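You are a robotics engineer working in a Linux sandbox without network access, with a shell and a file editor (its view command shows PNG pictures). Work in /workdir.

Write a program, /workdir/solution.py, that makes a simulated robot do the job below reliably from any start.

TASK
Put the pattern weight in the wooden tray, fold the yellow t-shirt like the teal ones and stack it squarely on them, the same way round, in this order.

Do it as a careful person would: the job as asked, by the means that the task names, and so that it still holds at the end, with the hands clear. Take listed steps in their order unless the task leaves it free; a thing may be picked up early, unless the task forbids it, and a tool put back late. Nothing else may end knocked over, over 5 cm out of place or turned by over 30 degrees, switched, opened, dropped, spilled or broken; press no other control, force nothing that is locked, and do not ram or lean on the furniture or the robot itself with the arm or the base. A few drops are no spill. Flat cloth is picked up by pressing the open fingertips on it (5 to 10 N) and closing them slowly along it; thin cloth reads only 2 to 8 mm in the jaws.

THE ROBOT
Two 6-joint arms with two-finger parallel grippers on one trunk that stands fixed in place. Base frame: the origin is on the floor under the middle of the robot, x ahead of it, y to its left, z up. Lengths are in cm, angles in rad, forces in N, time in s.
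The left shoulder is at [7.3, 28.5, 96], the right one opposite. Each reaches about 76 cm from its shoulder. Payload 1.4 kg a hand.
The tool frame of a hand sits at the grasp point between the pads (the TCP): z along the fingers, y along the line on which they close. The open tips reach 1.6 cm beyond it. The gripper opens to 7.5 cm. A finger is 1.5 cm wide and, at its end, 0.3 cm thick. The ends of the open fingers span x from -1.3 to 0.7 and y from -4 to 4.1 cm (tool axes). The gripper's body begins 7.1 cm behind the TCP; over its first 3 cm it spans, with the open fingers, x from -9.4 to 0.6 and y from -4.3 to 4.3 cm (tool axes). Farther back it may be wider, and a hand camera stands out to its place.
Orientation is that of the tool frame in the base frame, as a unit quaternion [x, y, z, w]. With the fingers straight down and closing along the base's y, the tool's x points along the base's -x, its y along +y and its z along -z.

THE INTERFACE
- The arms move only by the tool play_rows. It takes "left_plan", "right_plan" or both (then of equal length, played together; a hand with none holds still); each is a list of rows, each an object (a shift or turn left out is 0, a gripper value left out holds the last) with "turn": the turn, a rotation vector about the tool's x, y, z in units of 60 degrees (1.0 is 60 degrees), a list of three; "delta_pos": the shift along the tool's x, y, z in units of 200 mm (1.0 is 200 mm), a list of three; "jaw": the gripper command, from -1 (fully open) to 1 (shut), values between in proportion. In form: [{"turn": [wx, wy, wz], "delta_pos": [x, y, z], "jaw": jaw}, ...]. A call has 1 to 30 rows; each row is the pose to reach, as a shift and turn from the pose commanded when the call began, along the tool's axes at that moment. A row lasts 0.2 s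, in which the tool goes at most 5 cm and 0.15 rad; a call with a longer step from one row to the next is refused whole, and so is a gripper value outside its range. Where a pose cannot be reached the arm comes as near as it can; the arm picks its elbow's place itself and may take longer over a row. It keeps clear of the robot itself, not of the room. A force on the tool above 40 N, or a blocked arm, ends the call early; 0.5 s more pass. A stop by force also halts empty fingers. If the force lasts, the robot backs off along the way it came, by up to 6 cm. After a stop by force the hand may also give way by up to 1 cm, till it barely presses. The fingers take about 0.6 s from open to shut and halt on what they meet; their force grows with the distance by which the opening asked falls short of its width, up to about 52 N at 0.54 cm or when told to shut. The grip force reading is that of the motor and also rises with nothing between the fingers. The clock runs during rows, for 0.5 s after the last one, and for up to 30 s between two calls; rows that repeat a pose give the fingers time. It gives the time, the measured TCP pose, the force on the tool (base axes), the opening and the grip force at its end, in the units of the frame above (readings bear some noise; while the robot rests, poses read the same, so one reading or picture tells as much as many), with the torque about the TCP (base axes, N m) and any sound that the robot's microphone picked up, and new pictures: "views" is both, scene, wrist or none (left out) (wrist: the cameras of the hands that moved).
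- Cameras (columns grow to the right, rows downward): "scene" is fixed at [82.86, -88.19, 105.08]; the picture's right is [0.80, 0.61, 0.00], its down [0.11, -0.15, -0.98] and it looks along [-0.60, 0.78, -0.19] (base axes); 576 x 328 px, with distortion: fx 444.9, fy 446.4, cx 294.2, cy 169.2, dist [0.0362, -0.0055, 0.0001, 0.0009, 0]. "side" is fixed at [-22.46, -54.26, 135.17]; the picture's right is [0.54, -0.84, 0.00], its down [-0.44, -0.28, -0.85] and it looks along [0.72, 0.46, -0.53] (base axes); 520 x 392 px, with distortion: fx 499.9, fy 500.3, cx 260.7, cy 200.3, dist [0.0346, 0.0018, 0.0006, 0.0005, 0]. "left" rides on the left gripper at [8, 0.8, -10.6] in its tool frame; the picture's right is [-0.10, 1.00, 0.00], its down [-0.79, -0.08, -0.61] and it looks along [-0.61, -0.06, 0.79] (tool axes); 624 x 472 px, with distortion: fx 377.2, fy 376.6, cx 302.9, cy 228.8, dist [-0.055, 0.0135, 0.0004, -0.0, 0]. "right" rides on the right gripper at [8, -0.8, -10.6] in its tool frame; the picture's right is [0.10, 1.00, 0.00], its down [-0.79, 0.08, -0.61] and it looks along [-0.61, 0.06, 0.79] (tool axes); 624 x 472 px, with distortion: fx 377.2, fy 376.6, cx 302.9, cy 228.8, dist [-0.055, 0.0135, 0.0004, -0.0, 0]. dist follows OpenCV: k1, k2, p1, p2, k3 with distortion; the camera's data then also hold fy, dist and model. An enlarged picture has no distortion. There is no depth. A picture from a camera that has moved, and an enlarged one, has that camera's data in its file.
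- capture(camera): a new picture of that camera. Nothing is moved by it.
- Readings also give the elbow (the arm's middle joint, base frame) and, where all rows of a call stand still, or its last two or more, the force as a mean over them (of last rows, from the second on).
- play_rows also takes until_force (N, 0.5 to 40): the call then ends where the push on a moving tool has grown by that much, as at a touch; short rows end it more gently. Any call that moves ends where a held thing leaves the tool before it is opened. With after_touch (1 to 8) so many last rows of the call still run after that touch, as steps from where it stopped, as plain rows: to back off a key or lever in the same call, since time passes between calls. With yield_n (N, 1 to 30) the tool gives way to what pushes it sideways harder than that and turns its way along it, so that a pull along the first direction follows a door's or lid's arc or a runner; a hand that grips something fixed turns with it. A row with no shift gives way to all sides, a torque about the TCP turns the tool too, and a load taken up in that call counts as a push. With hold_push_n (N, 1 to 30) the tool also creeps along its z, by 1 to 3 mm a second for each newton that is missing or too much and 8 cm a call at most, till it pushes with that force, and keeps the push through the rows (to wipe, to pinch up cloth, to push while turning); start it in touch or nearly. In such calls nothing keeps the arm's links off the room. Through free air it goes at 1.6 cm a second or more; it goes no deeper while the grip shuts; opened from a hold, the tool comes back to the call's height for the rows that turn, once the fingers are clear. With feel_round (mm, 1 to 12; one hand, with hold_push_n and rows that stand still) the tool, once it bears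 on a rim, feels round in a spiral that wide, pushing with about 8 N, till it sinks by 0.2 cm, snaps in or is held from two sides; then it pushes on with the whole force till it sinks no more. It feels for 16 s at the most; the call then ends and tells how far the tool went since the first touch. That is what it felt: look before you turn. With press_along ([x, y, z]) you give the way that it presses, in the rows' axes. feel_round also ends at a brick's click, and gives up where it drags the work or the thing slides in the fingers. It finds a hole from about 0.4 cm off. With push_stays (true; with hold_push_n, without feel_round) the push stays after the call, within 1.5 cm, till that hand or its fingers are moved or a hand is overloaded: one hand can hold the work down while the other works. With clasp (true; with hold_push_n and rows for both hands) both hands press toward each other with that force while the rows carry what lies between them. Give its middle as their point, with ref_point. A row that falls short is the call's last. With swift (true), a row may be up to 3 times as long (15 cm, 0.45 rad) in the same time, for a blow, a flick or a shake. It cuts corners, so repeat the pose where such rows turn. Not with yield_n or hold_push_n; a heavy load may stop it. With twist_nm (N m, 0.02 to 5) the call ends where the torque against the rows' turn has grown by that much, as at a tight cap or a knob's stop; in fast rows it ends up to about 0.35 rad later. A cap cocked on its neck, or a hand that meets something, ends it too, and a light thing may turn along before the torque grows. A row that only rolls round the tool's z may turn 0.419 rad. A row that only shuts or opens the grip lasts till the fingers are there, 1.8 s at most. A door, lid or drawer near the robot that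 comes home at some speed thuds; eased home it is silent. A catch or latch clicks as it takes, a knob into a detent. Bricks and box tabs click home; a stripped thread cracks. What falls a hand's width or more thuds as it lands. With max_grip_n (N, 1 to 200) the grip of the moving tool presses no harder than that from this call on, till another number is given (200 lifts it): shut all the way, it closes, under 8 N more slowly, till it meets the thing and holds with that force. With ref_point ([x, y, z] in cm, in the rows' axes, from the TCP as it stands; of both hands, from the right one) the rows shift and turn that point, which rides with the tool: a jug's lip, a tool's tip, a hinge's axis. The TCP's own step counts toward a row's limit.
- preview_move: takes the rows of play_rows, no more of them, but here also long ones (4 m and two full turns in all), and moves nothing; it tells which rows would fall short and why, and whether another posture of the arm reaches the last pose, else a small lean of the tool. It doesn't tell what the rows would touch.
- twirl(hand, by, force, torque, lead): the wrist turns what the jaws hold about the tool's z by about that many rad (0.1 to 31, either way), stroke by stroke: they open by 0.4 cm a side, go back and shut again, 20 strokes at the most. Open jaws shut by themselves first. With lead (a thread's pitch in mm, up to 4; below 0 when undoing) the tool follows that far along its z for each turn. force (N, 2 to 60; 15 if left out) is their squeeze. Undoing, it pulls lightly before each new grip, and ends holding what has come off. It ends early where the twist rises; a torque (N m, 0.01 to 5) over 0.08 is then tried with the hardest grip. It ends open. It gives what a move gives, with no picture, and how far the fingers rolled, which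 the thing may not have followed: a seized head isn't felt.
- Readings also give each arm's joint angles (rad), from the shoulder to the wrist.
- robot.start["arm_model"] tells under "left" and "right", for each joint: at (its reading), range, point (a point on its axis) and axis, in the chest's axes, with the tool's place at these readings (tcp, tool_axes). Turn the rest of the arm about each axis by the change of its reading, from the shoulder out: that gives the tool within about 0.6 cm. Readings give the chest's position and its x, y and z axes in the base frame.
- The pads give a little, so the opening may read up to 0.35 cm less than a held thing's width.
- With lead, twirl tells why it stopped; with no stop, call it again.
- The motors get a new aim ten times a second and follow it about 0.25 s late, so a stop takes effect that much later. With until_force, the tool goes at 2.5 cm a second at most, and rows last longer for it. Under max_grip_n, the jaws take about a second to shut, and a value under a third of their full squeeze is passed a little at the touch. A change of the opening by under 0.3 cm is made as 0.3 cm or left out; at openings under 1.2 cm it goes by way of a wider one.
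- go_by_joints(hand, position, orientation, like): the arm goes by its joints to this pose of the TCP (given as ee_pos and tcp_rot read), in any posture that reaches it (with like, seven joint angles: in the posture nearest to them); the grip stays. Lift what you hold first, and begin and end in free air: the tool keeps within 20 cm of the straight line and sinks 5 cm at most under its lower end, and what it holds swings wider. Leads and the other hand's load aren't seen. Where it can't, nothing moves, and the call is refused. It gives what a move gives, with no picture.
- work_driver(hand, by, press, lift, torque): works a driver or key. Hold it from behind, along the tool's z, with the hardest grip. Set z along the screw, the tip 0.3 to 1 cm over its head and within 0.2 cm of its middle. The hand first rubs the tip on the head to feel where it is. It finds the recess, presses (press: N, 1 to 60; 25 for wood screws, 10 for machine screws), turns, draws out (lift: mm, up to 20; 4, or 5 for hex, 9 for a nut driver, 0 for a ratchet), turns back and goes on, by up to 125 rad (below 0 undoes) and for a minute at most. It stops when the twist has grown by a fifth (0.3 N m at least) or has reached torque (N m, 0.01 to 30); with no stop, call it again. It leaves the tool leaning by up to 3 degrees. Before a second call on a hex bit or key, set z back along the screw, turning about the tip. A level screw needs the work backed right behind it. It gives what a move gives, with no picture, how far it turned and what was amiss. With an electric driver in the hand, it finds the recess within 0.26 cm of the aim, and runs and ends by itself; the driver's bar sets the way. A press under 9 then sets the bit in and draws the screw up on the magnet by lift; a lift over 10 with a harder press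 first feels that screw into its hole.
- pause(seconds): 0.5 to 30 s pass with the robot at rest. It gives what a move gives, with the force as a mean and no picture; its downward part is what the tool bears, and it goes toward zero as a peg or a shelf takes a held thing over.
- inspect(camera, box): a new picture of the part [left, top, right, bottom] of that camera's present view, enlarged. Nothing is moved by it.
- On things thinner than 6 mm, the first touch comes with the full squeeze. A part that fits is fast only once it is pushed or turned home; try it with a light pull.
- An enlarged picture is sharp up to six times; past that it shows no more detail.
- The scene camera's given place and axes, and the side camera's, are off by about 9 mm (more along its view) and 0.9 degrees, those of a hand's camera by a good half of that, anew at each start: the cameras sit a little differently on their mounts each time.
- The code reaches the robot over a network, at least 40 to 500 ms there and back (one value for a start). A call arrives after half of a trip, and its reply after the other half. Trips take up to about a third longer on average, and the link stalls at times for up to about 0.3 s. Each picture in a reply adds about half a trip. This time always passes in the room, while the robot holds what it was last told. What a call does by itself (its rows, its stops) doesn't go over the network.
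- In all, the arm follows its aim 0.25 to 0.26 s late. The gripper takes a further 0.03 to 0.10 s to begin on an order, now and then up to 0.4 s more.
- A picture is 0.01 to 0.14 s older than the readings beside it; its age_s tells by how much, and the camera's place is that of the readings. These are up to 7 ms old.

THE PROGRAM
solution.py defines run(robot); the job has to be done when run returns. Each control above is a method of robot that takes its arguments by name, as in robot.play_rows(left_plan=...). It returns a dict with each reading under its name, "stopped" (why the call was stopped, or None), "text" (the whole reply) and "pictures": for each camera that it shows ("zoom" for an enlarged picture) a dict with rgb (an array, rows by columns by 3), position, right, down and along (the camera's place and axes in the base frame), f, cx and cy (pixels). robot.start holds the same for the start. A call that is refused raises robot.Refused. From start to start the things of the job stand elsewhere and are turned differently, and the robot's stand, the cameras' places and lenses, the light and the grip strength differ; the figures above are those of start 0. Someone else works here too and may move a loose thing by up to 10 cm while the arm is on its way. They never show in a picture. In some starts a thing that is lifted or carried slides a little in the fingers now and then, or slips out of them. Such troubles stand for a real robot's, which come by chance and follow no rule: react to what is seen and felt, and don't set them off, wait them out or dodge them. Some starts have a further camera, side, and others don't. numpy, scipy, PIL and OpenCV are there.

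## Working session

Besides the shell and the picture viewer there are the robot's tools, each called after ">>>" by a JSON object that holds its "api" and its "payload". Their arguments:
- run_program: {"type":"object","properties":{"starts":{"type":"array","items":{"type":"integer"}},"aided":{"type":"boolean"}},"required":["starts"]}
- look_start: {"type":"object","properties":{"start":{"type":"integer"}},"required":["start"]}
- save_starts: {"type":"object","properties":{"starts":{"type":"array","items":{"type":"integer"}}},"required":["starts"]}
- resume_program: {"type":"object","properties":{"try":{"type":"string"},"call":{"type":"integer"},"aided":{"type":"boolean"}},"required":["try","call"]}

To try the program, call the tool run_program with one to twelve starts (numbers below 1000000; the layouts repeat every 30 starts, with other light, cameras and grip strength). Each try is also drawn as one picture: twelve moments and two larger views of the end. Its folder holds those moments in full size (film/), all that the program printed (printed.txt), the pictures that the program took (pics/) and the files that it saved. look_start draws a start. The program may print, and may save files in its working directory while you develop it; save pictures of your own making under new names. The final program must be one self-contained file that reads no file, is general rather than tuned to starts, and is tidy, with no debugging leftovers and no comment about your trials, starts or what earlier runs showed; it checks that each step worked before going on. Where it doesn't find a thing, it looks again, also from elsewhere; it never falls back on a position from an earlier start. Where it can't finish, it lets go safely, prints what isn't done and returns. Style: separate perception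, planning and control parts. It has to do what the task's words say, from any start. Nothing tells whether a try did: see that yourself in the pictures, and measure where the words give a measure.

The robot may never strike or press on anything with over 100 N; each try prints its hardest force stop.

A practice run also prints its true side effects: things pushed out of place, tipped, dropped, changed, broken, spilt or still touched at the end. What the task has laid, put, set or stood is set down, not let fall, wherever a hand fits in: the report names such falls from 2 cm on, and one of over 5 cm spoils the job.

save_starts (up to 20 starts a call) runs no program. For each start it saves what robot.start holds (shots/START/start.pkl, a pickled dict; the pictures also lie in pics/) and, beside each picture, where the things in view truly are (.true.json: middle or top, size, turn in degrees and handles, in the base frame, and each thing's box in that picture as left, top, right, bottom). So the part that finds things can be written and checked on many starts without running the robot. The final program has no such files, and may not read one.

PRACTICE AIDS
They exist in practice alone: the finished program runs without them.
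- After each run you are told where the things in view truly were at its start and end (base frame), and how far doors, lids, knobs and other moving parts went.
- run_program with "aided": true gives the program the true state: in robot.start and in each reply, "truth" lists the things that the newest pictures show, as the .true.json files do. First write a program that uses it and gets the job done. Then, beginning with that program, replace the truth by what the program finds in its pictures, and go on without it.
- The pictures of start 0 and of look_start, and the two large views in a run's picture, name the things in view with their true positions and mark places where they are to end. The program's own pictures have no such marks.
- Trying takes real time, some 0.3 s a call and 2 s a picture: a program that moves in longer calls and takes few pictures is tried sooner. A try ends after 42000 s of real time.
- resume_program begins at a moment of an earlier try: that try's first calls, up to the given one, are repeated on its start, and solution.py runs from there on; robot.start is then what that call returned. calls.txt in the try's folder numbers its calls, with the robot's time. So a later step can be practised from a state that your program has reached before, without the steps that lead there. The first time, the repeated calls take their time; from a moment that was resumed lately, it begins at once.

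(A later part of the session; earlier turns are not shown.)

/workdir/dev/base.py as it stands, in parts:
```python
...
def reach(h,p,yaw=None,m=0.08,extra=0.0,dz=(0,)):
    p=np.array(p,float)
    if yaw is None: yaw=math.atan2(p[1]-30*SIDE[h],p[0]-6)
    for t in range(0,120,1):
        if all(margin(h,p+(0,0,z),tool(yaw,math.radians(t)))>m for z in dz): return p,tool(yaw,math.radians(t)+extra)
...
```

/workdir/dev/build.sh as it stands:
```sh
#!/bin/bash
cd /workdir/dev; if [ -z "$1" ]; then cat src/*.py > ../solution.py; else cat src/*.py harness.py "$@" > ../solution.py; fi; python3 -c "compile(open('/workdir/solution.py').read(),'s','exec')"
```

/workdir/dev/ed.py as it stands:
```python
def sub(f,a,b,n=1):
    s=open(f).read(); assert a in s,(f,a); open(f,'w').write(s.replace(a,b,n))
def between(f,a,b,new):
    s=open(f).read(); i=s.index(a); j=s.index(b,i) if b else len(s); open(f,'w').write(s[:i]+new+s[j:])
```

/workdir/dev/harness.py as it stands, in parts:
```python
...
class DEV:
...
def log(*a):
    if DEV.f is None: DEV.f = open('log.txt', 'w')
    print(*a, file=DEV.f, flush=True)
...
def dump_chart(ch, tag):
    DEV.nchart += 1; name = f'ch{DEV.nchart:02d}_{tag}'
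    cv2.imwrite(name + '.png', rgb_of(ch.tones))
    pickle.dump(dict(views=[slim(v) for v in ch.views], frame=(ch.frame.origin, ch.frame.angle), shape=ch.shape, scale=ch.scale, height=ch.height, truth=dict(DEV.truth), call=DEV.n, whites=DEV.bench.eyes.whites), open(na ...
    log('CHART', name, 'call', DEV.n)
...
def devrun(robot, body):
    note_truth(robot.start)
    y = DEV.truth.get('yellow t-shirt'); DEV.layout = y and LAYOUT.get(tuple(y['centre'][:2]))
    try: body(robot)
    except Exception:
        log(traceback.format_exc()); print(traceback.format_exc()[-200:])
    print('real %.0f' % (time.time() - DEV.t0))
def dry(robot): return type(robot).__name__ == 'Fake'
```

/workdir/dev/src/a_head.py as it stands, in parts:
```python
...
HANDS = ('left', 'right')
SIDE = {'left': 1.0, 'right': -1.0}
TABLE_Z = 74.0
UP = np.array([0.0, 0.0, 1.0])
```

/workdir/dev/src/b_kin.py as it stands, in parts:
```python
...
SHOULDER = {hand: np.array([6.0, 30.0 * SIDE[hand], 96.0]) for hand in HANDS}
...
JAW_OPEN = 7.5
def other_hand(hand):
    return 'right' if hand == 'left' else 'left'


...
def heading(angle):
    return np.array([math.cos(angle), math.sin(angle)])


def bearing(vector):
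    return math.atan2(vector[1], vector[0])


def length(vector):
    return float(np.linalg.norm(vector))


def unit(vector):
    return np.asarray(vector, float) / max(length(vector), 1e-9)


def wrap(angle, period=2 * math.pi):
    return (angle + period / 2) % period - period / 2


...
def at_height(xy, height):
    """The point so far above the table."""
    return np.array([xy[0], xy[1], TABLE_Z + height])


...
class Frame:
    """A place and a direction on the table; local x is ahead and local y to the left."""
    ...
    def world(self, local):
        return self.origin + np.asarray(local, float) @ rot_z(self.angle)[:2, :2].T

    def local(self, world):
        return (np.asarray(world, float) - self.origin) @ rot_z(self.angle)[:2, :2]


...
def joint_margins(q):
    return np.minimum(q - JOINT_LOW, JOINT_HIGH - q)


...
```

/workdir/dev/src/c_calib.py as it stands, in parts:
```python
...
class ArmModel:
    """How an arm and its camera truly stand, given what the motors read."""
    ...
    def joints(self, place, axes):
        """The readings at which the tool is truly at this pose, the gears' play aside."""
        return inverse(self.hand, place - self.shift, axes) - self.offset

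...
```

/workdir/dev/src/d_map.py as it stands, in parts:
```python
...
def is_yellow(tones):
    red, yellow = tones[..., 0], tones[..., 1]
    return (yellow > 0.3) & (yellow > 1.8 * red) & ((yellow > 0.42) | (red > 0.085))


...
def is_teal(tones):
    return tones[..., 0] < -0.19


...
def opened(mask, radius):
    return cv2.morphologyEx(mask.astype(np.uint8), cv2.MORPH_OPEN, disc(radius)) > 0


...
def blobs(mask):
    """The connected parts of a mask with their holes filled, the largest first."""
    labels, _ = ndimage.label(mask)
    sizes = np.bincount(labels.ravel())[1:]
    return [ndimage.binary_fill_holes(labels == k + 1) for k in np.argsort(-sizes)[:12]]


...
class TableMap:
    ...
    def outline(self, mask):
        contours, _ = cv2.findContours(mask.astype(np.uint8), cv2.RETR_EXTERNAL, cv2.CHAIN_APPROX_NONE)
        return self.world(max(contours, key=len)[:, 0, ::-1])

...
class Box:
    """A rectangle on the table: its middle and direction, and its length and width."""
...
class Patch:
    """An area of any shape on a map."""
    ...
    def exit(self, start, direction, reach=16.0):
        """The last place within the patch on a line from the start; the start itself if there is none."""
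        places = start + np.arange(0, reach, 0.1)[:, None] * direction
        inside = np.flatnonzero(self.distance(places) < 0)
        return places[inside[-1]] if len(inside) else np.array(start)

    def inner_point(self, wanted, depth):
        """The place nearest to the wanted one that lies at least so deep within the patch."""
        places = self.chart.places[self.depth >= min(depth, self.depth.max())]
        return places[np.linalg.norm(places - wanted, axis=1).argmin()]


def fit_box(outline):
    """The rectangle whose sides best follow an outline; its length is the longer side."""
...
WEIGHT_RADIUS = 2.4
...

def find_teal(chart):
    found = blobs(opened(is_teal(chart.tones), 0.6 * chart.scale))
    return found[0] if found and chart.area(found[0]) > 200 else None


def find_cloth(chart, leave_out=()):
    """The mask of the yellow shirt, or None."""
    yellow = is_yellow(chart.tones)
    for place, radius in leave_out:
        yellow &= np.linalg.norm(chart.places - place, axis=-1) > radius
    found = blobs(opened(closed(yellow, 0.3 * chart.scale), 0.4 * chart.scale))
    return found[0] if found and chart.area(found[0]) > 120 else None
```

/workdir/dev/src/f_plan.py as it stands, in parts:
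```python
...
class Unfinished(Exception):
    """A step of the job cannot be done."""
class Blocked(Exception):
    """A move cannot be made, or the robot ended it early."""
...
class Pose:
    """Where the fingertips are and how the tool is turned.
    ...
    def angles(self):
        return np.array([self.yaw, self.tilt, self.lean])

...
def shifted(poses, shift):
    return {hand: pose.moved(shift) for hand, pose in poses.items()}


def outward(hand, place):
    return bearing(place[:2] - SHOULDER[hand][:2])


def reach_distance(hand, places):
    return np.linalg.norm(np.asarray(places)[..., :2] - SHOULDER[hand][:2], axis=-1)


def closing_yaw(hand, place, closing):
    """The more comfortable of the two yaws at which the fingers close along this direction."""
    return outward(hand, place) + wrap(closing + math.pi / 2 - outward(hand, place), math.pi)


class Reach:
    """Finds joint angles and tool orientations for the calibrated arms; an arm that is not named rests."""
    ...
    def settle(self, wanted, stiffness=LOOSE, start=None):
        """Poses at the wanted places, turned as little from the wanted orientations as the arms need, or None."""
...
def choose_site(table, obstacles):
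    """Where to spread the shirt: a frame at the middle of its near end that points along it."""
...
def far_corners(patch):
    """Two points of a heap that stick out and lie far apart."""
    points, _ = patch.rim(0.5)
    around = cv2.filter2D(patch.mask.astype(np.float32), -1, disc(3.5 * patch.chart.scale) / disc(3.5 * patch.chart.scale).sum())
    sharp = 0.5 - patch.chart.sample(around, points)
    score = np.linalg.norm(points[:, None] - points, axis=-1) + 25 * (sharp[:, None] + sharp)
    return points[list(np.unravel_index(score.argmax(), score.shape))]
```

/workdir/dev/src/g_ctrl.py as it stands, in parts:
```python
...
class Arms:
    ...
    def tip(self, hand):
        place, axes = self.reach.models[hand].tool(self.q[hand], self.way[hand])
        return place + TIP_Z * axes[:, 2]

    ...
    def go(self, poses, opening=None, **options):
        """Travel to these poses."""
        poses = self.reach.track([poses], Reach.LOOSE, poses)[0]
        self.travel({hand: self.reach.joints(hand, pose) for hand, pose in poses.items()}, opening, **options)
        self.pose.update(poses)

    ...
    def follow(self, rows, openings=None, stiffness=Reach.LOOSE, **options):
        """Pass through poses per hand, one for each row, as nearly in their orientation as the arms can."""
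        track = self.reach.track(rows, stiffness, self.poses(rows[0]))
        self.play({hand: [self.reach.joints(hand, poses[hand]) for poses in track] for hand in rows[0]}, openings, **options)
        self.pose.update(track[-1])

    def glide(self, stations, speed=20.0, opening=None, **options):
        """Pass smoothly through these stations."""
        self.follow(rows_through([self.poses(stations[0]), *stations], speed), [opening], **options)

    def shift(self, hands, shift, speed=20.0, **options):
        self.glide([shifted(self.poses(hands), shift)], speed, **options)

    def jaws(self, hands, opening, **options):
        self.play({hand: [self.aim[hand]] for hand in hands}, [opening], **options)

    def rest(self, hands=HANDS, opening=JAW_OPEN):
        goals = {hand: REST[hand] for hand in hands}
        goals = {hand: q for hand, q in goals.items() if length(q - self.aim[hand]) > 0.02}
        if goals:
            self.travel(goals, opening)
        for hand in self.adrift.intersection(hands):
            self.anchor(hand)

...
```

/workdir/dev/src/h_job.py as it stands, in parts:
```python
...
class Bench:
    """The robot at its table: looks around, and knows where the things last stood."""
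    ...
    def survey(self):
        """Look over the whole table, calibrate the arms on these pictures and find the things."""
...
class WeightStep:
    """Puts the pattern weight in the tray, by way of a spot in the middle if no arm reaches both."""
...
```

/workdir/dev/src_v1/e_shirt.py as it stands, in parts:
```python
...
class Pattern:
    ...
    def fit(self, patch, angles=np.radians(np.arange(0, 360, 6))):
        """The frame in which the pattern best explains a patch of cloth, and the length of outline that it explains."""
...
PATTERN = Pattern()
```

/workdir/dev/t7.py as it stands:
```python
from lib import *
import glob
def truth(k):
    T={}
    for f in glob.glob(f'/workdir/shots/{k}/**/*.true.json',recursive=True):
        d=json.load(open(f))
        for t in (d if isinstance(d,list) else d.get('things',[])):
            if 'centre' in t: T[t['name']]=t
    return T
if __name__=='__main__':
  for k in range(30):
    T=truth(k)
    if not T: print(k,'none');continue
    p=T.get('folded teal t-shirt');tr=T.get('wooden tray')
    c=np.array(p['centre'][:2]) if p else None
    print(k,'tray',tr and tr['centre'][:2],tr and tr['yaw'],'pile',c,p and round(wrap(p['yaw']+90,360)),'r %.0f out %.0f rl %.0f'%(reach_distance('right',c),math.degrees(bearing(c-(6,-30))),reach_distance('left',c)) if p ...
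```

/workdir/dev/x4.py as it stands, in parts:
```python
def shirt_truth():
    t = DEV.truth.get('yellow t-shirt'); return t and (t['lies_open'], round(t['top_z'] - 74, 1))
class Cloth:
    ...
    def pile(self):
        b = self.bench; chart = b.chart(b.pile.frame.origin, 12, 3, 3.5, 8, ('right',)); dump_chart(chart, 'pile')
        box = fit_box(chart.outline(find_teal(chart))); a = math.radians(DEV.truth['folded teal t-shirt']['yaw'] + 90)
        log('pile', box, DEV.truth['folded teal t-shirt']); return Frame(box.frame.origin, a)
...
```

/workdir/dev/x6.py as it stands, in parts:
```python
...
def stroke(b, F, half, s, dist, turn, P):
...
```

View /workdir/tmp/m.png

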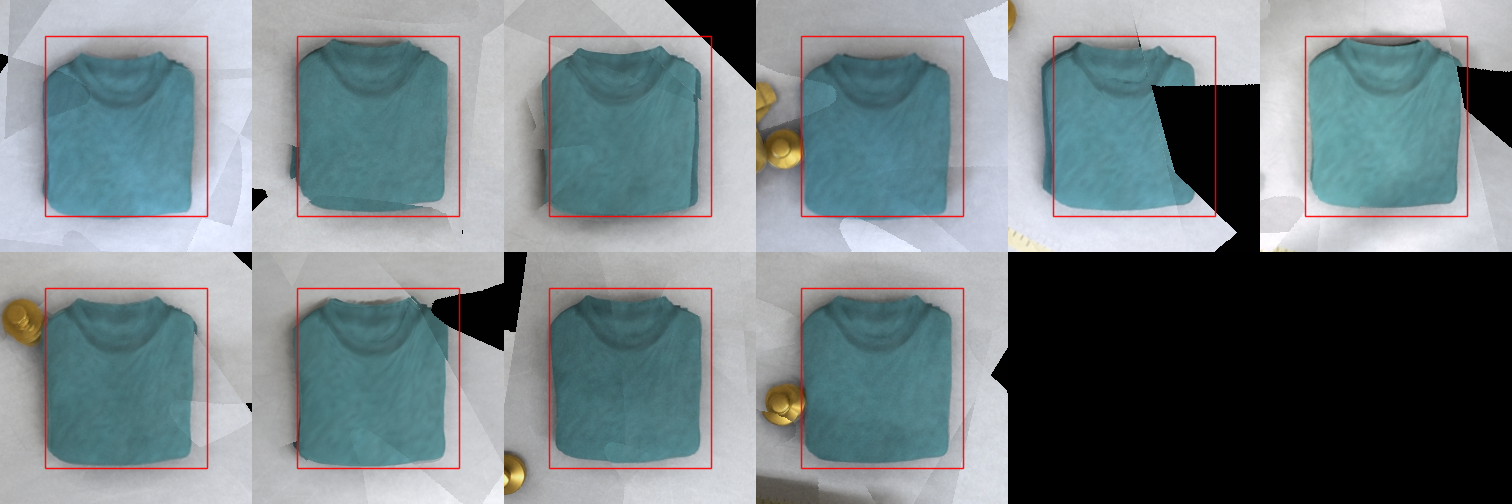

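```bash
cd /workdir/dev; cat > src/f_push.py <<'E'


# ======================================================================================
# Planning: sliding the pile of folded shirts
# ======================================================================================

@dataclass
class Stroke:
    """A push on the pile: in which quarter of its frame, how far to the right of its middle, and how far."""
    quarter: int
    offset: float
    distance: float


class Pusher:
    """Plans pushes with the flat sides of two open fingers, which steer the pile by where they touch it."""
    GYRATION = 7.2
    RUN_UP, TIP_HEIGHT, TIP_STAGGER, MOST_LEAN = 2.5, 0.4, 2.3, 0.8
    FLANKS = ((math.pi, -1, 0.0, 0.6), (0.0, 1, 0.4, 1.0))
    RADII, ANGLES = np.arange(20, 72, 2.0), np.radians(np.arange(-180, 181, 10))

    def __init__(self, reach, hand, lead):
        """With a lead the fingertips go ahead of the hand, which keeps the fingers off what lies on the pile."""
        self.reach, self.hand, self.lead = reach, hand, lead
        leans = [[self.least_lean(SHOULDER[hand][:2] + (radius, 0), angle) for angle in self.ANGLES] for radius in self.RADII]
        self.leans = interpolate.RegularGridInterpolator((self.RADII, self.ANGLES), leans, bounds_error=False, fill_value=9.0)

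    def pose(self, place, direction, flank, step):
        """The least leant pose that pushes at this place with one flank of the fingers, or None."""
        turn, sign, slope, thickness = flank
        yaw = outward(self.hand, place) + wrap(direction + turn - outward(self.hand, place))
        for lean in sorted(np.arange(-self.MOST_LEAN, self.MOST_LEAN + 1e-6, step), key=abs):
            height = self.TIP_HEIGHT + abs(math.sin(lean)) * self.opening(lean) / 2
            pose = Pose(at_height(place - thickness * heading(direction), height), yaw, sign * (slope + self.lead), lean)
            if joint_margins(self.reach.joints(self.hand, pose)).min() > Reach.JOINT_MARGIN:
                return pose
        return None

    def opening(self, lean):
        return min(JAW_OPEN, self.TIP_STAGGER / max(abs(math.sin(lean)), 1e-3))

    def least_lean(self, place, direction):
        poses = [self.pose(place, direction, flank, 0.1) for flank in self.FLANKS]
        return min([abs(pose.lean) for pose in poses if pose], default=9.0)

    def advance(self, states, quarter, offset, distance):
        """The pile's x, y and angle after a push, where it is touched then, and the push's direction."""
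        turn = offset * np.maximum(distance, 0) / self.GYRATION ** 2
        direction = states[..., 2] + quarter * math.pi / 2
        middle = states[..., :2] + (distance * np.sinc(turn / 2 / math.pi))[..., None] * headings(direction + turn / 2)
        direction = direction + turn
        touch = middle - (PILE_SIZE[quarter % 2] / 2)[..., None] * headings(direction) - offset[..., None] * headings(direction + math.pi / 2)
        return np.concatenate([middle, (states[..., 2] + turn)[..., None]], -1), touch, direction

    def plan(self, start, goal, room, turn_weight):
        """A few strokes that bring the pile from one frame to another; room gives the free space around places."""
        options = np.array(list(itertools.product(range(4), (0, -1.3, 1.3, -2.6, 2.6, -4, 4), (1.5, 3, 4.5, 6, 8, 10, 12.5, 15))))
        options = options[(options[:, 0] != 2) | (np.abs(options[:, 1]) < 2)]
        quarter, offset, distance = options[:, 0].astype(int), options[:, 1], options[:, 2]

        def miss(states):
            return np.linalg.norm(states[..., :2] - goal.origin, axis=-1) + turn_weight * np.abs(wrap(states[..., 2] - goal.angle))

        states, costs, plans = np.array([[*start.origin, start.angle]]), np.zeros(1), [[]]
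        best = (8 * miss(states)[0], [])
        for _ in range(5):
            cost = costs[:, None] + 5.0 + distance * (0.4 + 0.05 * np.abs(offset))
            for share in (-self.RUN_UP / distance, 0.5, 1.0):
                after, touch, direction = self.advance(states[:, None], quarter, offset, share * distance)
                away = touch - SHOULDER[self.hand][:2]
                lean = self.leans(np.stack([np.linalg.norm(away, axis=-1), wrap(direction - np.arctan2(away[..., 1], away[..., 0]))], -1))
                cost = cost + lean * (2 + distance) * 0.6 + 100 * (lean > self.MOST_LEAN) + 10 * room(after, touch)
            order = np.argsort(cost + 2.0 * miss(after), axis=None)[:4000]
            order = order[np.sort(np.unique(np.round(after.reshape(-1, 3)[order] / (2, 2, 0.12)), axis=0, return_index=True)[1])[:250]]
            order = np.append(order, np.argmin(cost + 8 * miss(after)))
            states, costs = after.reshape(-1, 3)[order], cost.ravel()[order]
            plans = [plans[k // len(options)] + [k % len(options)] for k in order]
            best = min(best, (costs[-1] + 8 * miss(states[-1]), plans[-1]))
        return [Stroke(quarter[k], offset[k], distance[k]) for k in best[1]]

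    def rows(self, frame, stroke):
        """The poses of a stroke from its run-up on, and the jaws' opening."""
        distances = np.linspace(-self.RUN_UP, stroke.distance, math.ceil((stroke.distance + self.RUN_UP) / 1.2) + 1)
        same = np.ones(len(distances), int)
        _, places, directions = self.advance(np.array([*frame.origin, frame.angle]), stroke.quarter * same, stroke.offset * same, distances)
        tracks = [[self.pose(place, direction, flank, 0.025) for place, direction in zip(places, directions)] for flank in self.FLANKS]
        tracks = [list(itertools.takewhile(bool, track)) for track in tracks]
        track = min(tracks, key=lambda track: max([abs(pose.lean) for pose in track], default=0) - len(track))
        if len(track) < 4:
            raise Blocked('the pile cannot be pushed from that side')
        opening = min(self.opening(pose.lean) for pose in track)
        for pose in track:
            pose.tip[2] = TABLE_Z + self.TIP_HEIGHT + abs(math.sin(pose.lean)) * opening / 2
        return [{self.hand: pose} for pose in track], opening
E
python3 - <<'E'
from ed import *
sub('src/b_kin.py','def bearing(vector):','''def headings(angles):
    return np.stack([np.cos(angles), np.sin(angles)], -1)


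def bearing(vector):''')
sub('src/d_map.py','def find_teal(chart):','''PILE_SIZE, PILE_HEIGHT = np.array([19.2, 17.3]), 4.0


def square_up(outline, angle):
    """The rectangle round an outline whose length lies about in this direction."""
    box = fit_box(outline)
    frame = Frame(box.frame.origin, angle + wrap(box.frame.angle - angle, math.pi / 2))
    low, high = np.percentile(frame.local(outline), [2, 98], axis=0)
    return Box(Frame(frame.world((low + high) / 2), frame.angle), high - low)


def find_teal(chart):''')
E
cat > t9.py <<'E'
from t7 import *
R=Reach({h:ArmModel(h) for h in HANDS})
t=time.time();P=Pusher(R,'right',0.0);Q=Pusher(R,'right',0.25);print(time.time()-t)
for p in (P,Q):
  for r in (30,44,50,54,58,62,66): print(r,' '.join('%2d'%min(99,math.degrees(p.leans((r,a)))) for a in p.ANGLES[:19]))
for k in (0,2,5,6,7,8,9,11,13,22,26,27):
    T=truth(k);p=T['folded teal t-shirt'];F=Frame(np.array(p['centre'][:2]),math.radians(wrap(p['yaw']+90,360)));edge=T['wooden tray']['centre'][0]-22
    G=Frame(np.array([max(edge+11,38),-29.]),0.15)
    def room(s,t): return np.maximum(edge+8-s[...,0],0)+np.maximum(27-t[...,0],0)+np.maximum(F.origin[1]-8-s[...,1],0)
    out=[]
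    for pu,a,b,w in((P,F,G,6),(Q,G,F,12)):
        t=time.time();pl=pu.plan(a,b,room,w);s=np.array([*a.origin,a.angle]);ls=[]
        for st in pl:
            try: rows,w=pu.rows(Frame(s[:2],s[2]),st);l=max(abs(r['right'].lean) for r in rows)
            except Blocked: l=9
            ls.append('q%d o%.0f d%.0f l%.0f'%(st.quarter,st.offset,st.distance,math.degrees(l)))
            s=pu.advance(s,np.array(st.quarter),np.array(st.offset),np.array(st.distance))[0]
        print(k,'%.1fs'%(time.time()-t),ls,s[:2]-b.origin,round(math.degrees(s[2]-b.angle)))
E
python3 t9.py
```

```text
0.70369553565979
30  0  0  0  0  0  0  0  0  0  0  0  0  0  0  0  0  0  0  0
44  0  0  0  0  0  0  0  0  0  0  0  0  0  0  0  0  0  0  0
50 99 99 22 11  5  5  0  0  0  0  0  0  0  0  0  0  0  0  0
54 99 99 99 34 22 17 11 11  5  5  5  0  0  0  0  0  0  0  0
58 99 99 99 99 45 28 22 22 17 17 11 11  5  5  0  0  0  0  0
62 99 99 99 99 99 45 34 28 28 22 22 17 17 17 17 17 34 99 99
66 99 99 99 99 99 99 45 40 34 34 28 28 28 34 40 99 99 99 99
30  0  0  0  0  0  0  0  0  0  0  0  0  0  0  0  0  0  0  0
44 99 99 17 11  5  0  0  0  0  0  0  0  0  0  0  0  0  0  0
50 99 99 99 45 28 17 11  5  5  0  0  0  0  0  0  0  0  0  0
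54 99 99 99 99 45 34 22 17 11  5  5  0  0  0  0  0  0  0  0
58 99 99 99 99 99 45 34 28 22 17 11  5  0  0  0  0  0  0  0
62 99 99 99 99 99 99 45 34 28 22 17 17 11  5  0  0  0  0  0
66 99 99 99 99 99 99 99 45 40 34 28 22 22 17 17 11 11  5 99
0 0.2s ['q3 o4 d3 l9', 'q1 o1 d15 l44', 'q1 o1 d15 l36', 'q1 o1 d12 l17', 'q2 o-1 d6 l6'] [ 0.89 -0.03] 28
0 0.1s ['q3 o1 d15 l7', 'q3 o-3 d15 l0', 'q0 o-1 d10 l0'] [-0.4   0.51] 2
2 0.1s ['q1 o-1 d4 l0', 'q1 o0 d15 l0'] [0.09 0.22] 2
2 0.1s ['q3 o0 d12 l0', 'q3 o1 d6 l0'] [-0.69  0.7 ] 0
5 0.2s ['q0 o-4 d4 l0', 'q1 o-1 d4 l39', 'q1 o3 d15 l30', 'q1 o-3 d10 l26', 'q3 o-1 d4 l0'] [4.62 0.58] -1
5 0.1s ['q3 o1 d12 l0', 'q3 o0 d12 l0'] [-0.35  0.05] 1
6 0.2s ['q3 o4 d6 l1', 'q1 o4 d12 l1', 'q2 o-1 d6 l7', 'q1 o-4 d6 l0'] [-0.14  0.57] -1
6 0.1s ['q3 o1 d4 l0', 'q0 o-4 d12 l7'] [0.25 0.48] -1
7 0.1s ['q0 o0 d8 l0', 'q1 o-1 d15 l7', 'q1 o-3 d2 l0'] [-0.32 -0.15] 0
7 0.1s ['q3 o1 d15 l6', 'q3 o3 d2 l0', 'q2 o0 d8 l17'] [-0.05 -0.06] 0
8 0.2s ['q1 o1 d12 l36', 'q1 o3 d12 l32', 'q1 o0 d6 l29', 'q2 o-1 d8 l10', 'q1 o-4 d6 l0'] [0.36 0.51] -2
8 0.1s ['q3 o0 d15 l0', 'q3 o0 d12 l0', 'q0 o-1 d12 l0', 'q0 o0 d2 l0'] [-0.36  0.18] 0
9 0.2s ['q0 o-4 d3 l0', 'q1 o-4 d4 l26', 'q1 o3 d12 l6', 'q1 o-1 d12 l0'] [ 0.42 -0.28] -1
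9 0.1s ['q3 o0 d10 l0', 'q3 o-1 d10 l0', 'q3 o3 d10 l0'] [0.42 0.06] 0
11 0.1s ['q1 o3 d15 l6', 'q2 o-1 d6 l11', 'q1 o-4 d4 l0'] [0.29 0.34] 2
11 0.1s ['q3 o0 d15 l0', 'q0 o-1 d3 l0', 'q0 o-1 d6 l0'] [ 0.02 -0.1 ] 0
13 0.1s ['q1 o-1 d3 l30', 'q1 o3 d10 l23', 'q1 o-4 d8 l3', 'q3 o-1 d4 l0'] [ 0.76 -0.34] -4
13 0.1s ['q0 o3 d4 l0', 'q3 o0 d15 l0', 'q3 o0 d2 l0'] [ 0.19 -0.18] 0
22 0.2s ['q0 o-4 d6 l0', 'q3 o-4 d2 l0', 'q1 o1 d12 l43', 'q1 o3 d12 l29', 'q1 o-4 d8 l0'] [1.14 1.7 ] 13
22 0.1s ['q3 o1 d10 l0', 'q3 o0 d15 l0', 'q3 o3 d4 l0'] [ 0.07 -0.32] 0
26 0.2s ['q1 o-4 d3 l32', 'q1 o1 d12 l20', 'q1 o3 d10 l16', 'q2 o-1 d10 l24', 'q1 o-4 d4 l0'] [-0.03 -0.24] 1
26 0.1s ['q3 o3 d15 l24', 'q3 o-3 d12 l0', 'q0 o-4 d2 l0'] [-0.05  0.03] -1
27 0.1s ['q3 o4 d6 l14', 'q1 o4 d8 l21', 'q1 o-4 d4 l10'] [7.67 3.3 ] 5
27 0.1s ['q0 o-3 d12 l0', 'q0 o0 d2 l0'] [ 0.26 -0.09] 1
```

```bash
cd /workdir/dev; python3 - <<'E'
from ed import *
f='src/f_push.py'
sub(f,'''    def plan(self, start, goal, room, turn_weight):
        """A few strokes that bring the pile from one frame to another; room gives the free space around places."""''','''    def plan(self, start, miss, crowding):
        """A few strokes that bring the pile to where its miss is small.

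        Both functions take rows of the pile's x, y and angle; crowding also takes where it is touched.
        """''')
between(f,"        def miss(states):","        states, costs, plans =","")
sub(f,"10 * room(after, touch)","10 * crowding(after, touch)")
sub(f,"options[:, 1], options[:, 2]\n\n","options[:, 1], options[:, 2]\n")
open(f,'a').write('''

def on_pile(states, along, across):
    """Where a point of the pile lies, for rows of its x, y and angle."""
    return states[..., :2] + along * headings(states[..., 2]) + across * headings(states[..., 2] + math.pi / 2)


def laying_miss(states):
    """By how much the pile is not where both hands can lay a shirt on it."""
    beyond = [abs(wrap(states[..., 2])) * 15 - 6]
    for hand in HANDS:
        near, far = (on_pile(states, along, 7 * SIDE[hand]) for along in (-9, 9))
        beyond += [reach_distance(hand, far) - 65.5, reach_distance(hand, near) - 58, 28 - near[..., 0], 25 - reach_distance(hand, near)]
    return np.maximum(beyond, 0).sum(0)
''')
E
cat > src/i_shirt.py <<'E'


class ClothHands:
    """Pinches, carries and lays cloth."""
    PRESS, HELD = 1.0, 0.06

    def __init__(self, bench):
        self.bench, self.arms, self.reach = bench, bench.arms, bench.reach

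    def holding(self):
        return [hand for hand in HANDS if self.HELD < self.arms.opening(hand) < 2.5]

    def pinch(self, poses, opening, rise=6.0):
        """Press the open fingertips down at these poses and shut them."""
        arms = self.arms
        arms.rest([hand for hand in HANDS if hand not in poses])
        arms.go(shifted(poses, rise * UP), opening, settle=1)
        heights = [0.75 * rise, 0.3 * rise + 0.8, 1.2, 0.7, 0.1, -self.PRESS / 2, -self.PRESS, -self.PRESS]
        arms.follow([shifted(poses, height * UP) for height in heights], stiffness=Reach.LEVEL)
        arms.follow([shifted(poses, -(self.PRESS + deeper) * UP) for deeper in (0.2, 0, 0.2, 0)], [opening / 2, 0.0], Reach.LEVEL)
        if set(poses) - set(self.holding()):
            raise Blocked('a hand has not caught the cloth')

    def release(self, hands, opening):
        self.arms.jaws(hands, opening)
        self.arms.shift(hands, 10 * UP, 30)

    def stretch(self, station, width):
        """Draw the hands apart until the cloth between them is taut; gives their distance then."""
        for _ in range(8):
            measured = length(self.arms.tip('left') - self.arms.tip('right'))
            if width - measured > 1.2 or len(self.holding()) < 2:
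                break
            width += 3.5
            self.arms.glide([station(width)])
        return measured + 0.3

    def swing_over(self, poses, goals, height, lean, speed):
        """Carry what is pinched in an arc to these places, leaning the fingers back on the way."""
        stations = []
        for share in np.linspace(0, 1, 9)[1:]:
            stations.append({})
            for hand, pose in poses.items():
                way = goals[hand] - pose.tip[:2]
                rise = max(0.38 * length(way), 2.5) * math.sin(share * math.pi) + height * share
                stations[-1][hand] = Pose(at_height(pose.tip[:2] + way * (1 - math.cos(share * math.pi)) / 2, rise), pose.yaw, pose.tilt,
                                          pose.lean - share * lean * (unit(way) @ heading(pose.yaw + math.pi / 2)))
        self.arms.glide(stations, speed, settle=1)


class Span:
    """Two hands that hold an edge of cloth between them, each turned to that edge as it was at the pinch."""

    def __init__(self, poses):
        gap = poses['left'].tip - poses['right'].tip
        self.width, self.angle = length(gap), bearing(gap) - math.pi / 2
        self.turns = {hand: np.clip(wrap(pose.yaw - self.angle), -0.5, 0.5) for hand, pose in poses.items()}
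        self.leans = {hand: pose.lean for hand, pose in poses.items()}

    def at(self, frame, along, height, width=None):
        half = (width or self.width) / 2
        return {hand: Pose(at_height(frame.world((along, SIDE[hand] * half)), height), frame.angle + self.turns[hand], 0.0, self.leans[hand])
                for hand in HANDS}


def pinch_poses(reach, places, closing, slack=0.5):
    """Poses that pinch at a place per hand, closing along a direction as far as the slack lets them, or None."""
    wanted = {}
    for hand, place in places.items():
        yaw = closing_yaw(hand, place, closing)
        yaw = outward(hand, place) + np.clip(yaw - outward(hand, place), -slack, slack)
        wanted[hand] = Pose(at_height(place, 0.0), yaw)
    if len(places) == 2:
        lean = np.clip((17 - length(places['left'] - places['right'])) / 30, 0, 0.2)
        for hand, pose in wanted.items():
            pose.lean = SIDE[hand] * lean
    return reach.settle(wanted, Reach.LEVEL)
E
cat > x7.py <<'E'
def face_truth():
    t = DEV.truth.get('yellow t-shirt'); return t and 'own_corners' in t and round(cv2.contourArea(np.array(t['own_corners'], np.float32)[:, :2].copy(), True))
def teal():
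    return ' '.join('%s(%.1f %.1f %.0f)' % (k[-1], *t['centre'][:2], t['yaw'] + 90) for k, t in sorted(DEV.truth.items()) if 'teal' in k)
def show(p): return {h[0]: (q.tip[:2], np.degrees(q.angles()).round().astype(int)) for h, q in p.items()}
class Cloth:
    def __init__(self, bench, P):
        self.bench, self.arms, self.reach, self.P, self.H = bench, bench.arms, bench.reach, P, ClothHands(bench)
        self.site = choose_site(bench.table, [bench.tray, bench.pile]); log('site', self.site)
        self.centre = self.site.world((19, 0)); self.res = []
    def paint(self, F, pts=None):
        if dry(self.arms.robot): self.arms.robot.paint(F.world(PATTERN.outline if pts is None else pts))
    def look(self, tag, centre=None, radius=26, count=5, angle=None, height=0.8, hands=HANDS):
        b = self.bench
        chart = b.chart(self.centre if centre is None else centre, radius, count, height, 6, hands)
        b.cloth = Patch(chart, find_cloth(chart, [(b.weight, WEIGHT_RADIUS + 1)]))
        dump_chart(chart, tag); self.score = 0
        if angle is not None:
            self.frame, self.score = PATTERN.fit(b.cloth, angle + np.radians(np.arange(-54, 55, 6)))
            self.res.append((shirt_truth()[0], face_truth() > 0))
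        log('LOOK', tag, shirt_truth(), face_truth(), 'area', round(b.cloth.area), 'score', round(self.score), getattr(self, 'frame', None))
        return b.cloth
    def take(self, places, w, rise=6.0, slack=1.2, closing=None):
        if closing is None: closing = bearing(places['left'] - places['right'])
        for k in range(4):
            poses = pinch_poses(self.reach, places, closing, slack)
            if poses is None:
                places = {h: p - 2 * heading(self.site.angle) for h, p in places.items()}; log('UNREACHABLE'); continue
            log('PINCH', show(poses))
            try:
                self.H.pinch(poses, w, rise); return poses
            except Blocked as e:
                log('MISS', e); self.H.release(list(poses), w)
                places = {h: p + (h not in self.H.holding()) * 1.0 * unit(self.bench.cloth.middle - p) for h, p in places.items()}
        raise Unfinished('pinch')
    def limit(self, span, us, z, most, width=None):
        for u in us:
            w = span.at(self.site, u, z, width); p = self.reach.settle(w)
            if p and max(abs(q.tilt) + abs(q.lean) for q in p.values()) < most: return u
        return us[-1]
    def hang(self, poses, u0, H, rise):
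        span = Span(poses); span.width = max(span.width - 0.5, 16)
        self.arms.glide([shifted(poses, rise * UP), span.at(self.site, u0, H)], 35, settle=1)
        if not dry(self.arms.robot): span.width = self.H.stretch(lambda d: span.at(self.site, u0, H, d), span.width)
        log('HANG', span.width, DEV.truth.get('yellow t-shirt', {}).get('own_corners'))
        return span
    def relay(self, places, drag, drop, heap=False, near=None, slack=1.2):
        P = self.P; poses = self.take(places, P['w'], 10.0 if heap else 6.0, 0.5 if heap else slack); span = Span(poses); H = drop + 4
        edge = -self.bench.table.local(self.site.origin)[0]
        if drag:
            u1 = self.limit(span, np.arange(38.5 - drop if near is None else near, 12, 0.5), 0, 0.3)
            u0 = self.limit(span, np.arange(u1 + drop + P['over'], 20, -1.0), H, 1.35)
        else:
            u1 = self.limit(span, np.arange(drop, 20, -0.5), 0, 0.7)
            u0 = self.limit(span, np.arange(max(u1 - drop - P['over'], edge - 3), 10, 1.0), H, 1.0)
        log('LAY', u0, u1, H)
        span = self.hang(poses, u0, H, 10 if heap else 4); s = np.sign(u1 - u0)
        self.arms.glide([span.at(self.site, u, z) for u, z in ((u0 + s * 0.5, drop + 1), (u1 - s * 2.5, 1.5), (u1, 0.0))], P['v'], settle=1)
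        self.H.release(HANDS, P['w'])
    def twist(self, places, drop):
        P = self.P; poses = self.take(places, P['w']); span = Span(poses); H = drop + 2; S = self.site
        spot = np.array([max(44, self.bench.table.origin[0] + 15), np.clip(S.world((15, 0))[1] + 3, -6, 6)])
        def st(shift, a, z):
            w = span.at(Frame(spot + shift, a), 0, z); return {h: Pose(p.tip, outward(h, p.tip)) for h, p in w.items()}
        span.width = max(span.width - 1.5, 19); a = P['ta']
        self.arms.glide([shifted(poses, 4 * UP), st((4, -14), 0.3 * a, H)], 35)
        self.arms.glide([st((3, -13), 0.55 * a, 22), st((0, -9), 0.85 * a, 11), st((0, -2), a, 1.5), st((0, 0), a, 0)], 30, settle=1)
        tips = {other_hand(h): self.arms.tip(h)[:2] for h in HANDS}
        self.H.release(HANDS, P['w'])
        if P.get('tlook'): self.look('twist', spot, 20, 3)
        else: self.arms.rest()
        return tips
    def corner(self, F, along, y, w, limit, ins=1.2, mid=19.0, out=-0.4):
        c = self.bench.cloth; x, side = along * heading(F.angle), np.sign(y) * heading(F.angle + math.pi / 2)
        start = c.exit(F.world((mid, y)), x, 24) - ins * x
        return c.exit(start, side, limit) - (w / 2 - out - 0.8) * side
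    def two(self, pts): return dict(zip(HANDS, sorted(pts, key=lambda p: -self.site.local(p)[1])))
    def hem(self): return self.two([self.corner(self.frame, -1, s * 10.5, self.P['w'], 7) for s in (1, -1)])
    def shoulders(self): return self.two([self.corner(self.frame, 1, s * self.P['sy'], self.P['w'], 3.5, 1.3, 26) for s in (1, -1)])
    def fold_in(self, s, xs, line):
        """pinch the outline at these places along the shirt, and mirror them in the fold line"""
        F, c, w, P = self.frame, self.bench.cloth, self.P['wf'], self.P; side = s * heading(F.angle + math.pi / 2); opts = []
        for back in (0, 2, 4, 6, 8):
            pts = [c.exit(F.world((x + (back if x < 8 else 0), s * 6)), side, 18) - (w / 2 - P['out']) * side for x in xs]
            goals = [F.world((x, s * (2 * line - (y - w / 2) + 0.3))) for x, y in F.local(pts) * (1, s)]
            for hands in itertools.permutations(HANDS, len(xs)):
                poses = pinch_poses(self.reach, dict(zip(hands, pts)), bearing(side), 1.6)
                ends = poses and self.reach.settle({h: Pose(at_height(g, 1), poses[h].yaw, poses[h].tilt) for h, g in zip(hands, goals)})
                if ends: opts.append((sum(abs(p.tilt) + 3 * abs(p.lean) + 2 * abs(wrap(p.yaw + math.pi / 2 - bearing(side), math.pi)) + 0.003 * reach_distance(h, p.tip) for d in (poses, ends) for h, p in d.items()), poses, dict(zip(hands, goals))))
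            if opts: break
        if not opts or (len(xs) == 2 and min(o[0] for o in opts) > 4.0): log('NOFOLD', xs, [o[0] for o in opts]); return False
        cost, poses, goals = min(opts, key=lambda o: o[0]); log('FOLD', s, xs, cost, F.local(pts).tolist(), show(poses))
        try:
            self.H.pinch(poses, w); self.H.swing_over(poses, goals, 1.0, P['lean'], 16)
        except Blocked as e: log('MISS', e)
        self.H.release(list(poses), 2.0); return True
    def sides(self):
        P, F = self.P, self.frame; c = self.bench.cloth
        hem = {s: F.local(c.exit(F.world((19, s * 10.5)), -heading(F.angle), 24))[0] + P['hin'] for s in (1, -1)}
        for s in (1, -1):
            if not (P.get('both') and self.fold_in(s, [P['sx'], hem[s]], P['line'])): self.fold_in(s, [P['sx']], P['line']); hem[s] = [hem[s]]
        self.look('s1', radius=23, count=3)
        for s in (1, -1):
            if isinstance(hem[s], list): self.fold_in(s, hem[s], P['line'] - 0.3)
        self.paint(F, [(0, 9), (36, 9), (38.5, 4), (38.5, -4), (36, -9), (0, -9)])
        for k in range(2):
            c = self.look('strip', radius=23, count=3); L = F.local(c.outline); done = True
            for s in (1, -1):
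                x, y = (L * (1, s))[np.argmax(L[:, 1] * s)]; log('worst', s, x, y)
                if y > P['line'] + 2.3 and k < 1: self.fold_in(s, [np.clip(x, 2, 33)], P['line']); done = False
            if done: break
    def half(self):
        F, w, P = self.frame, 3.0, self.P; L = F.local(self.bench.cloth.outline); ends = np.percentile(L[:, 0], [1, 99]); fold = ends[1] - 19.6
        mid = np.mean(np.percentile(L[(L[:, 0] > 8) & (L[:, 0] < 30), 1], [10, 90])); log('strip', ends, mid)
        x = heading(F.angle); pts = [self.bench.cloth.exit(F.world((26, s * P['hy'])), x, 24) - 1.2 * x for s in (1, -1)]
        poses = self.take(self.two(pts), w)
        goals = {h: F.world((2 * fold - F.local(p.tip[:2])[0] + 1.5, F.local(p.tip[:2])[1])) for h, p in poses.items()}
        for k in range(8):
            if self.reach.settle({h: Pose(at_height(goals[h], 2.5), p.yaw, 0.5, p.lean) for h, p in poses.items()}): break
            goals = {h: g + x for h, g in goals.items()}; log('SHORT')
        self.H.swing_over(poses, goals, 2.5, 0.0, 22); self.H.release(HANDS, 3.0)
        return F.world((fold - 9.5, mid))
    def see_pile(self, guess, loaded=False, count=2):
        b = self.bench; ch = b.chart(guess.origin, 13, count, 6.0 if loaded else 3.6, 6, ('right',))
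        if dry(self.arms.robot): return guess
        mask = blobs(opened(is_teal(ch.tones) | is_yellow(ch.tones), 1.2 * ch.scale))[0] if loaded else find_teal(ch)
        box = square_up(ch.outline(mask), guess.angle); log('SEE', box.frame.origin, round(math.degrees(box.frame.angle)), box.size, teal())
        if loaded: dump_chart(ch, 'ride')
        return box.frame
    def slide_pile(self, F, miss, lead, tol, obstacles, loaded=False):
        b, arms = self.bench, self.arms; pu = Pusher(self.reach, 'right', lead); right = b.table.local(self.home.origin)[1] - 8
        def crowding(states, touch):
            found = [8 - b.table.local(states[..., :2])[..., 0], 27 - touch[..., 0], right - b.table.local(states[..., :2])[..., 1]]
            for o in obstacles:
                found += [5 - o.distance(touch), 1.5 - np.min([o.distance(on_pile(states, u, v)) for u, v in itertools.product((-9.6, 0, 9.6), (-8.6, 0, 8.6))], axis=0)]
            return np.maximum(found, 0).sum(0)
        for k in range(10):
            state = np.array([*F.origin, F.angle])
            if miss(state) < tol: break
            plan = pu.plan(F, miss, crowding); log('PLAN', miss(state), [(int(s.quarter), float(s.offset), float(s.distance)) for s in plan])
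            if not plan: break
            st = plan[0]; after = pu.advance(state, np.array(st.quarter), np.array(st.offset), np.array(st.distance))[0]
            rows, w = pu.rows(F, Stroke(st.quarter, st.offset, st.distance + 0.6)); log('PUSH', show(rows[0]), show(rows[-1]), 'w %.1f' % w, 'expect', after[:2], round(math.degrees(after[2])))
            arms.rest(['left']); arms.go(shifted(rows[0], 10 * UP), w, settle=1); arms.glide(rows[:1], 14)
            arms.follow(rows[1:], settle=1); back = rows[-3]['right'].tip - rows[-1]['right'].tip
            arms.glide([shifted(rows[-1], back), shifted(rows[-1], back + 10 * UP)], 15)
            F = self.see_pile(Frame(after[:2], after[2]), loaded)
        return F
    def stack(self, packet, pile):
        P, arms = self.P, self.arms; F, size, c = packet.frame, packet.size, self.bench.cloth; w = P['wp']; x, y = heading(F.angle), heading(F.angle + math.pi / 2)
        if P['pp'] == 'side':
            pts = [c.exit(c.exit(F.world((0, s * 6)), -x) + 1.3 * x, s * y, 5) - s * (w / 2 - P['pout']) * y for s in (1, -1)]; closing = None
        else:
            pts = [c.exit(F.world((0, s * 7.0)), -x) + (w / 2 - P['pout']) * x for s in (1, -1)]; closing = F.angle
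        poses = self.take(self.two(pts), w, 8.0, 2.0, closing)
        local = {h: F.local(p.tip[:2]) for h, p in poses.items()}; turn = wrap(pile.angle - F.angle); fold = -size[0] / 2
        inset = np.mean([l[0] for l in local.values()]) - fold if P['pp'] == 'side' else 0.7
        def at(G, u, z, turn):
            return {h: Pose(at_height(G.world((u, local[h][1])), z), p.yaw + turn, p.tilt, p.lean) for h, p in poses.items()}
        end = -PILE_SIZE[0] / 2 + inset; L = 19.5; top = PILE_HEIGHT + L + 3
        u0 = next((u for u in np.arange(end + L + P['pover'], 0, -1.0) if self.reach.settle(at(pile, u, top, turn))), 0); log('STACK', u0, end, turn)
        arms.glide([shifted(poses, 3 * UP), at(F, fold + 10, 17, 0), at(F, fold + 10, top, 0)], 20, views='both')
        arms.glide([at(pile, u0, top, turn)], 20, settle=2, views='both')
        arms.glide([at(pile, u0 - 0.5, top - 3, turn), at(pile, end + 2, PILE_HEIGHT + 2.5, turn), at(pile, end, PILE_HEIGHT + P['pz'], turn)], 14, settle=1, views='both')
        self.H.release(HANDS, w)
VAR = {k: i for i, k in enumerate((6, 7, 10, 11, 14, 15, 16, 19, 21, 24, 25, 26))}
PS = [dict(tw='hem', tlook=1, both=1), dict(tw='sh', tlook=1, sx=21.5), dict(tw='sh', sy=13, pp='front'), dict(tw='hem', sx=21.5, hy=4.5, pout=1.0),
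      dict(tw='sh', ta=-1.45, tlook=1, both=1, sx=24, pp='front', wp=3.0), dict(tw='hem', ta=-1.45, wf=2.0, out=0.6, sy=15), dict(tw='sh', L3=1, sx=24, wp=3.0), dict(tw='hem', L3=1, both=1, hy=7.0, pp='front', pout=1.2),
      dict(tw='sh', sy=15, v=15, lean=0.9, pz=0.0), dict(tw='hem', sx=24, lean=0.3, wp=5.0, pover=4), dict(tw='sh', tlook=1, L3=1, sx=21.5, wf=4.0, hy=4.5), dict(tw='hem', sy=13, over=8, v=35, pp='front', wp=5.0)]
def body(robot):
    k = int(os.environ.get('K', VAR.get(DEV.layout, 0)))
    P = {**dict(w=4.0, wf=3.0, lean=0.6, hin=1.5, sx=26.0, sy=9.5, over=3, v=25, ta=1.45, out=0.4, line=8.3, hy=6.0, pp='side', wp=4.0, pout=0.5, pover=2, pz=0.5), **PS[k]}
    print(k, *PS[k].values()); log(P)
    b = Bench(robot); b.survey()
    if not dry(robot): WeightStep(b).run()
    else: robot.weight = False
    C = Cloth(b, P); S = C.site; back = Frame(S.world((38.5, 0)), S.angle + math.pi)
    cloth = C.look('heap', b.cloth.middle, 15, 3)
    C.relay(C.two([cloth.inner_point(p, 1.2) for p in far_corners(cloth)]), True, 37.5, True, -1.0)
    C.paint(Frame(S.world((34, 0)), back.angle)); C.look('r0', S.world((16, 0)), angle=back.angle)
    C.relay(C.hem(), False, 37.3); C.paint(back); C.look('r1', angle=back.angle)
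    if P['tw'] == 'hem':
        C.relay(C.twist(C.hem(), 37.3), False, 37.3, slack=0.3); C.look('r2', angle=back.angle)
        C.relay(C.shoulders(), True, 34.2)
    else:
        C.relay(C.twist(C.shoulders(), 34.2), True, 34.2, slack=0.3)
    C.look('r3', angle=back.angle)
    if P.get('L3') or (not dry(robot) and shirt_truth()[0] < 0.78):
        C.relay(C.hem(), False, 37.3); C.look('r4', angle=back.angle)
        if not dry(robot) and shirt_truth()[0] < 0.82: C.relay(C.shoulders(), True, 34.2); C.look('r5', angle=back.angle)
    print(C.res); C.sides(); m = C.half()
    C.paint(Frame(m, S.angle), [(9.5, 9), (9.5, -9), (-9.5, -9), (-9.5, 9)])
    c = C.look('half', m, 14, 3, height=2.0); packet = square_up(c.outline, C.frame.angle + math.pi); log('packet', packet)
    t = DEV.truth['folded teal t-shirt']; b.arms.rest(); t0 = teal()
    home = C.home = C.see_pile(Frame(b.pile.frame.origin, wrap(math.radians(t['yaw'] + 90))), count=3)
    pile = C.slide_pile(home, laying_miss, 0.0, 1.0, [packet, b.tray])
    C.stack(packet, pile)
    ch = b.chart(pile.origin, 14, 4, 6.0, 8); dump_chart(ch, 'laid'); b.arms.rest()
    def miss(s): return np.linalg.norm(s[..., :2] - home.origin, axis=-1) + 12 * np.abs(wrap(s[..., 2] - home.angle))
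    pile = C.slide_pile(pile, miss, 0.25, 2.2, [b.tray], True)
    dump_chart(b.chart(pile.origin, 14, 3, 6.0, 8, ('right',)), 'end'); b.arms.rest(); print(t0, '>', teal())
def run(robot): devrun(robot, body)
E
./build.sh x7.py; for k in 0 3; do K=$k python3 fake.py 7; done; cut -c1-210 ../tmp/fake/log.txt | grep -v '^[0-9]' | tail -50
```

```text
0 hem 1 1
 tag, shirt_truth(), face_truth(), 'area', round(b.cloth.area), 'score', round(self.score), getattr(self, 'frame', None))
                     ^^^^^^^^^^^
NameError: name 'shirt_truth' is not defined

real 8
7 47.2
3 hem 21.5 4.5 1.0
 tag, shirt_truth(), face_truth(), 'area', round(b.cloth.area), 'score', round(self.score), getattr(self, 'frame', None))
                     ^^^^^^^^^^^
NameError: name 'shirt_truth' is not defined

real 8
7 47.2
{'w': 4.0, 'wf': 3.0, 'lean': 0.6, 'hin': 1.5, 'sx': 21.5, 'sy': 9.5, 'over': 3, 'v': 25, 'ta': 1.45, 'out': 0.4, 'line': 8.3, 'hy': 4.5, 'pp': 'side', 'wp': 4.0, 'pout': 1.0, 'pover': 2, 'pz': 0.5, 'tw': 'hem'
misfit 0.21859252262017626 friction [[0.15, 0.48, 0.4, 0.36, 0.27, 0.24], [0.15, 0.48, 0.4, 0.36, 0.27, 0.24]] options 3429
weight [ 28.  -24.3] [27.9, -25.6, 75.8] tray Box(frame=Frame(origin=array([34.1, 28. ]), angle=np.float64(3.169092959016807)), size=array([18.5, 11.7])) table Frame(origin=array([16.7, -0.7]), angle=np.float64
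site Frame(origin=array([26.,  0.]), angle=np.float64(0.0))
CHART ch01_heap call 19
Traceback (most recent call last):
  File "/workdir/solution.py", line 1577, in devrun
    try: body(robot)
         ~~~~^^^^^^^
  File "/workdir/solution.py", line 1759, in body
    cloth = C.look('heap', b.cloth.middle, 15, 3)
  File "/workdir/solution.py", line 1602, in look
    log('LOOK', tag, shirt_truth(), face_truth(), 'area', round(b.cloth.area), 'score', round(self.score), getattr(self, 'frame', None))
                     ^^^^^^^^^^^
NameError: name 'shirt_truth' is not defined
```

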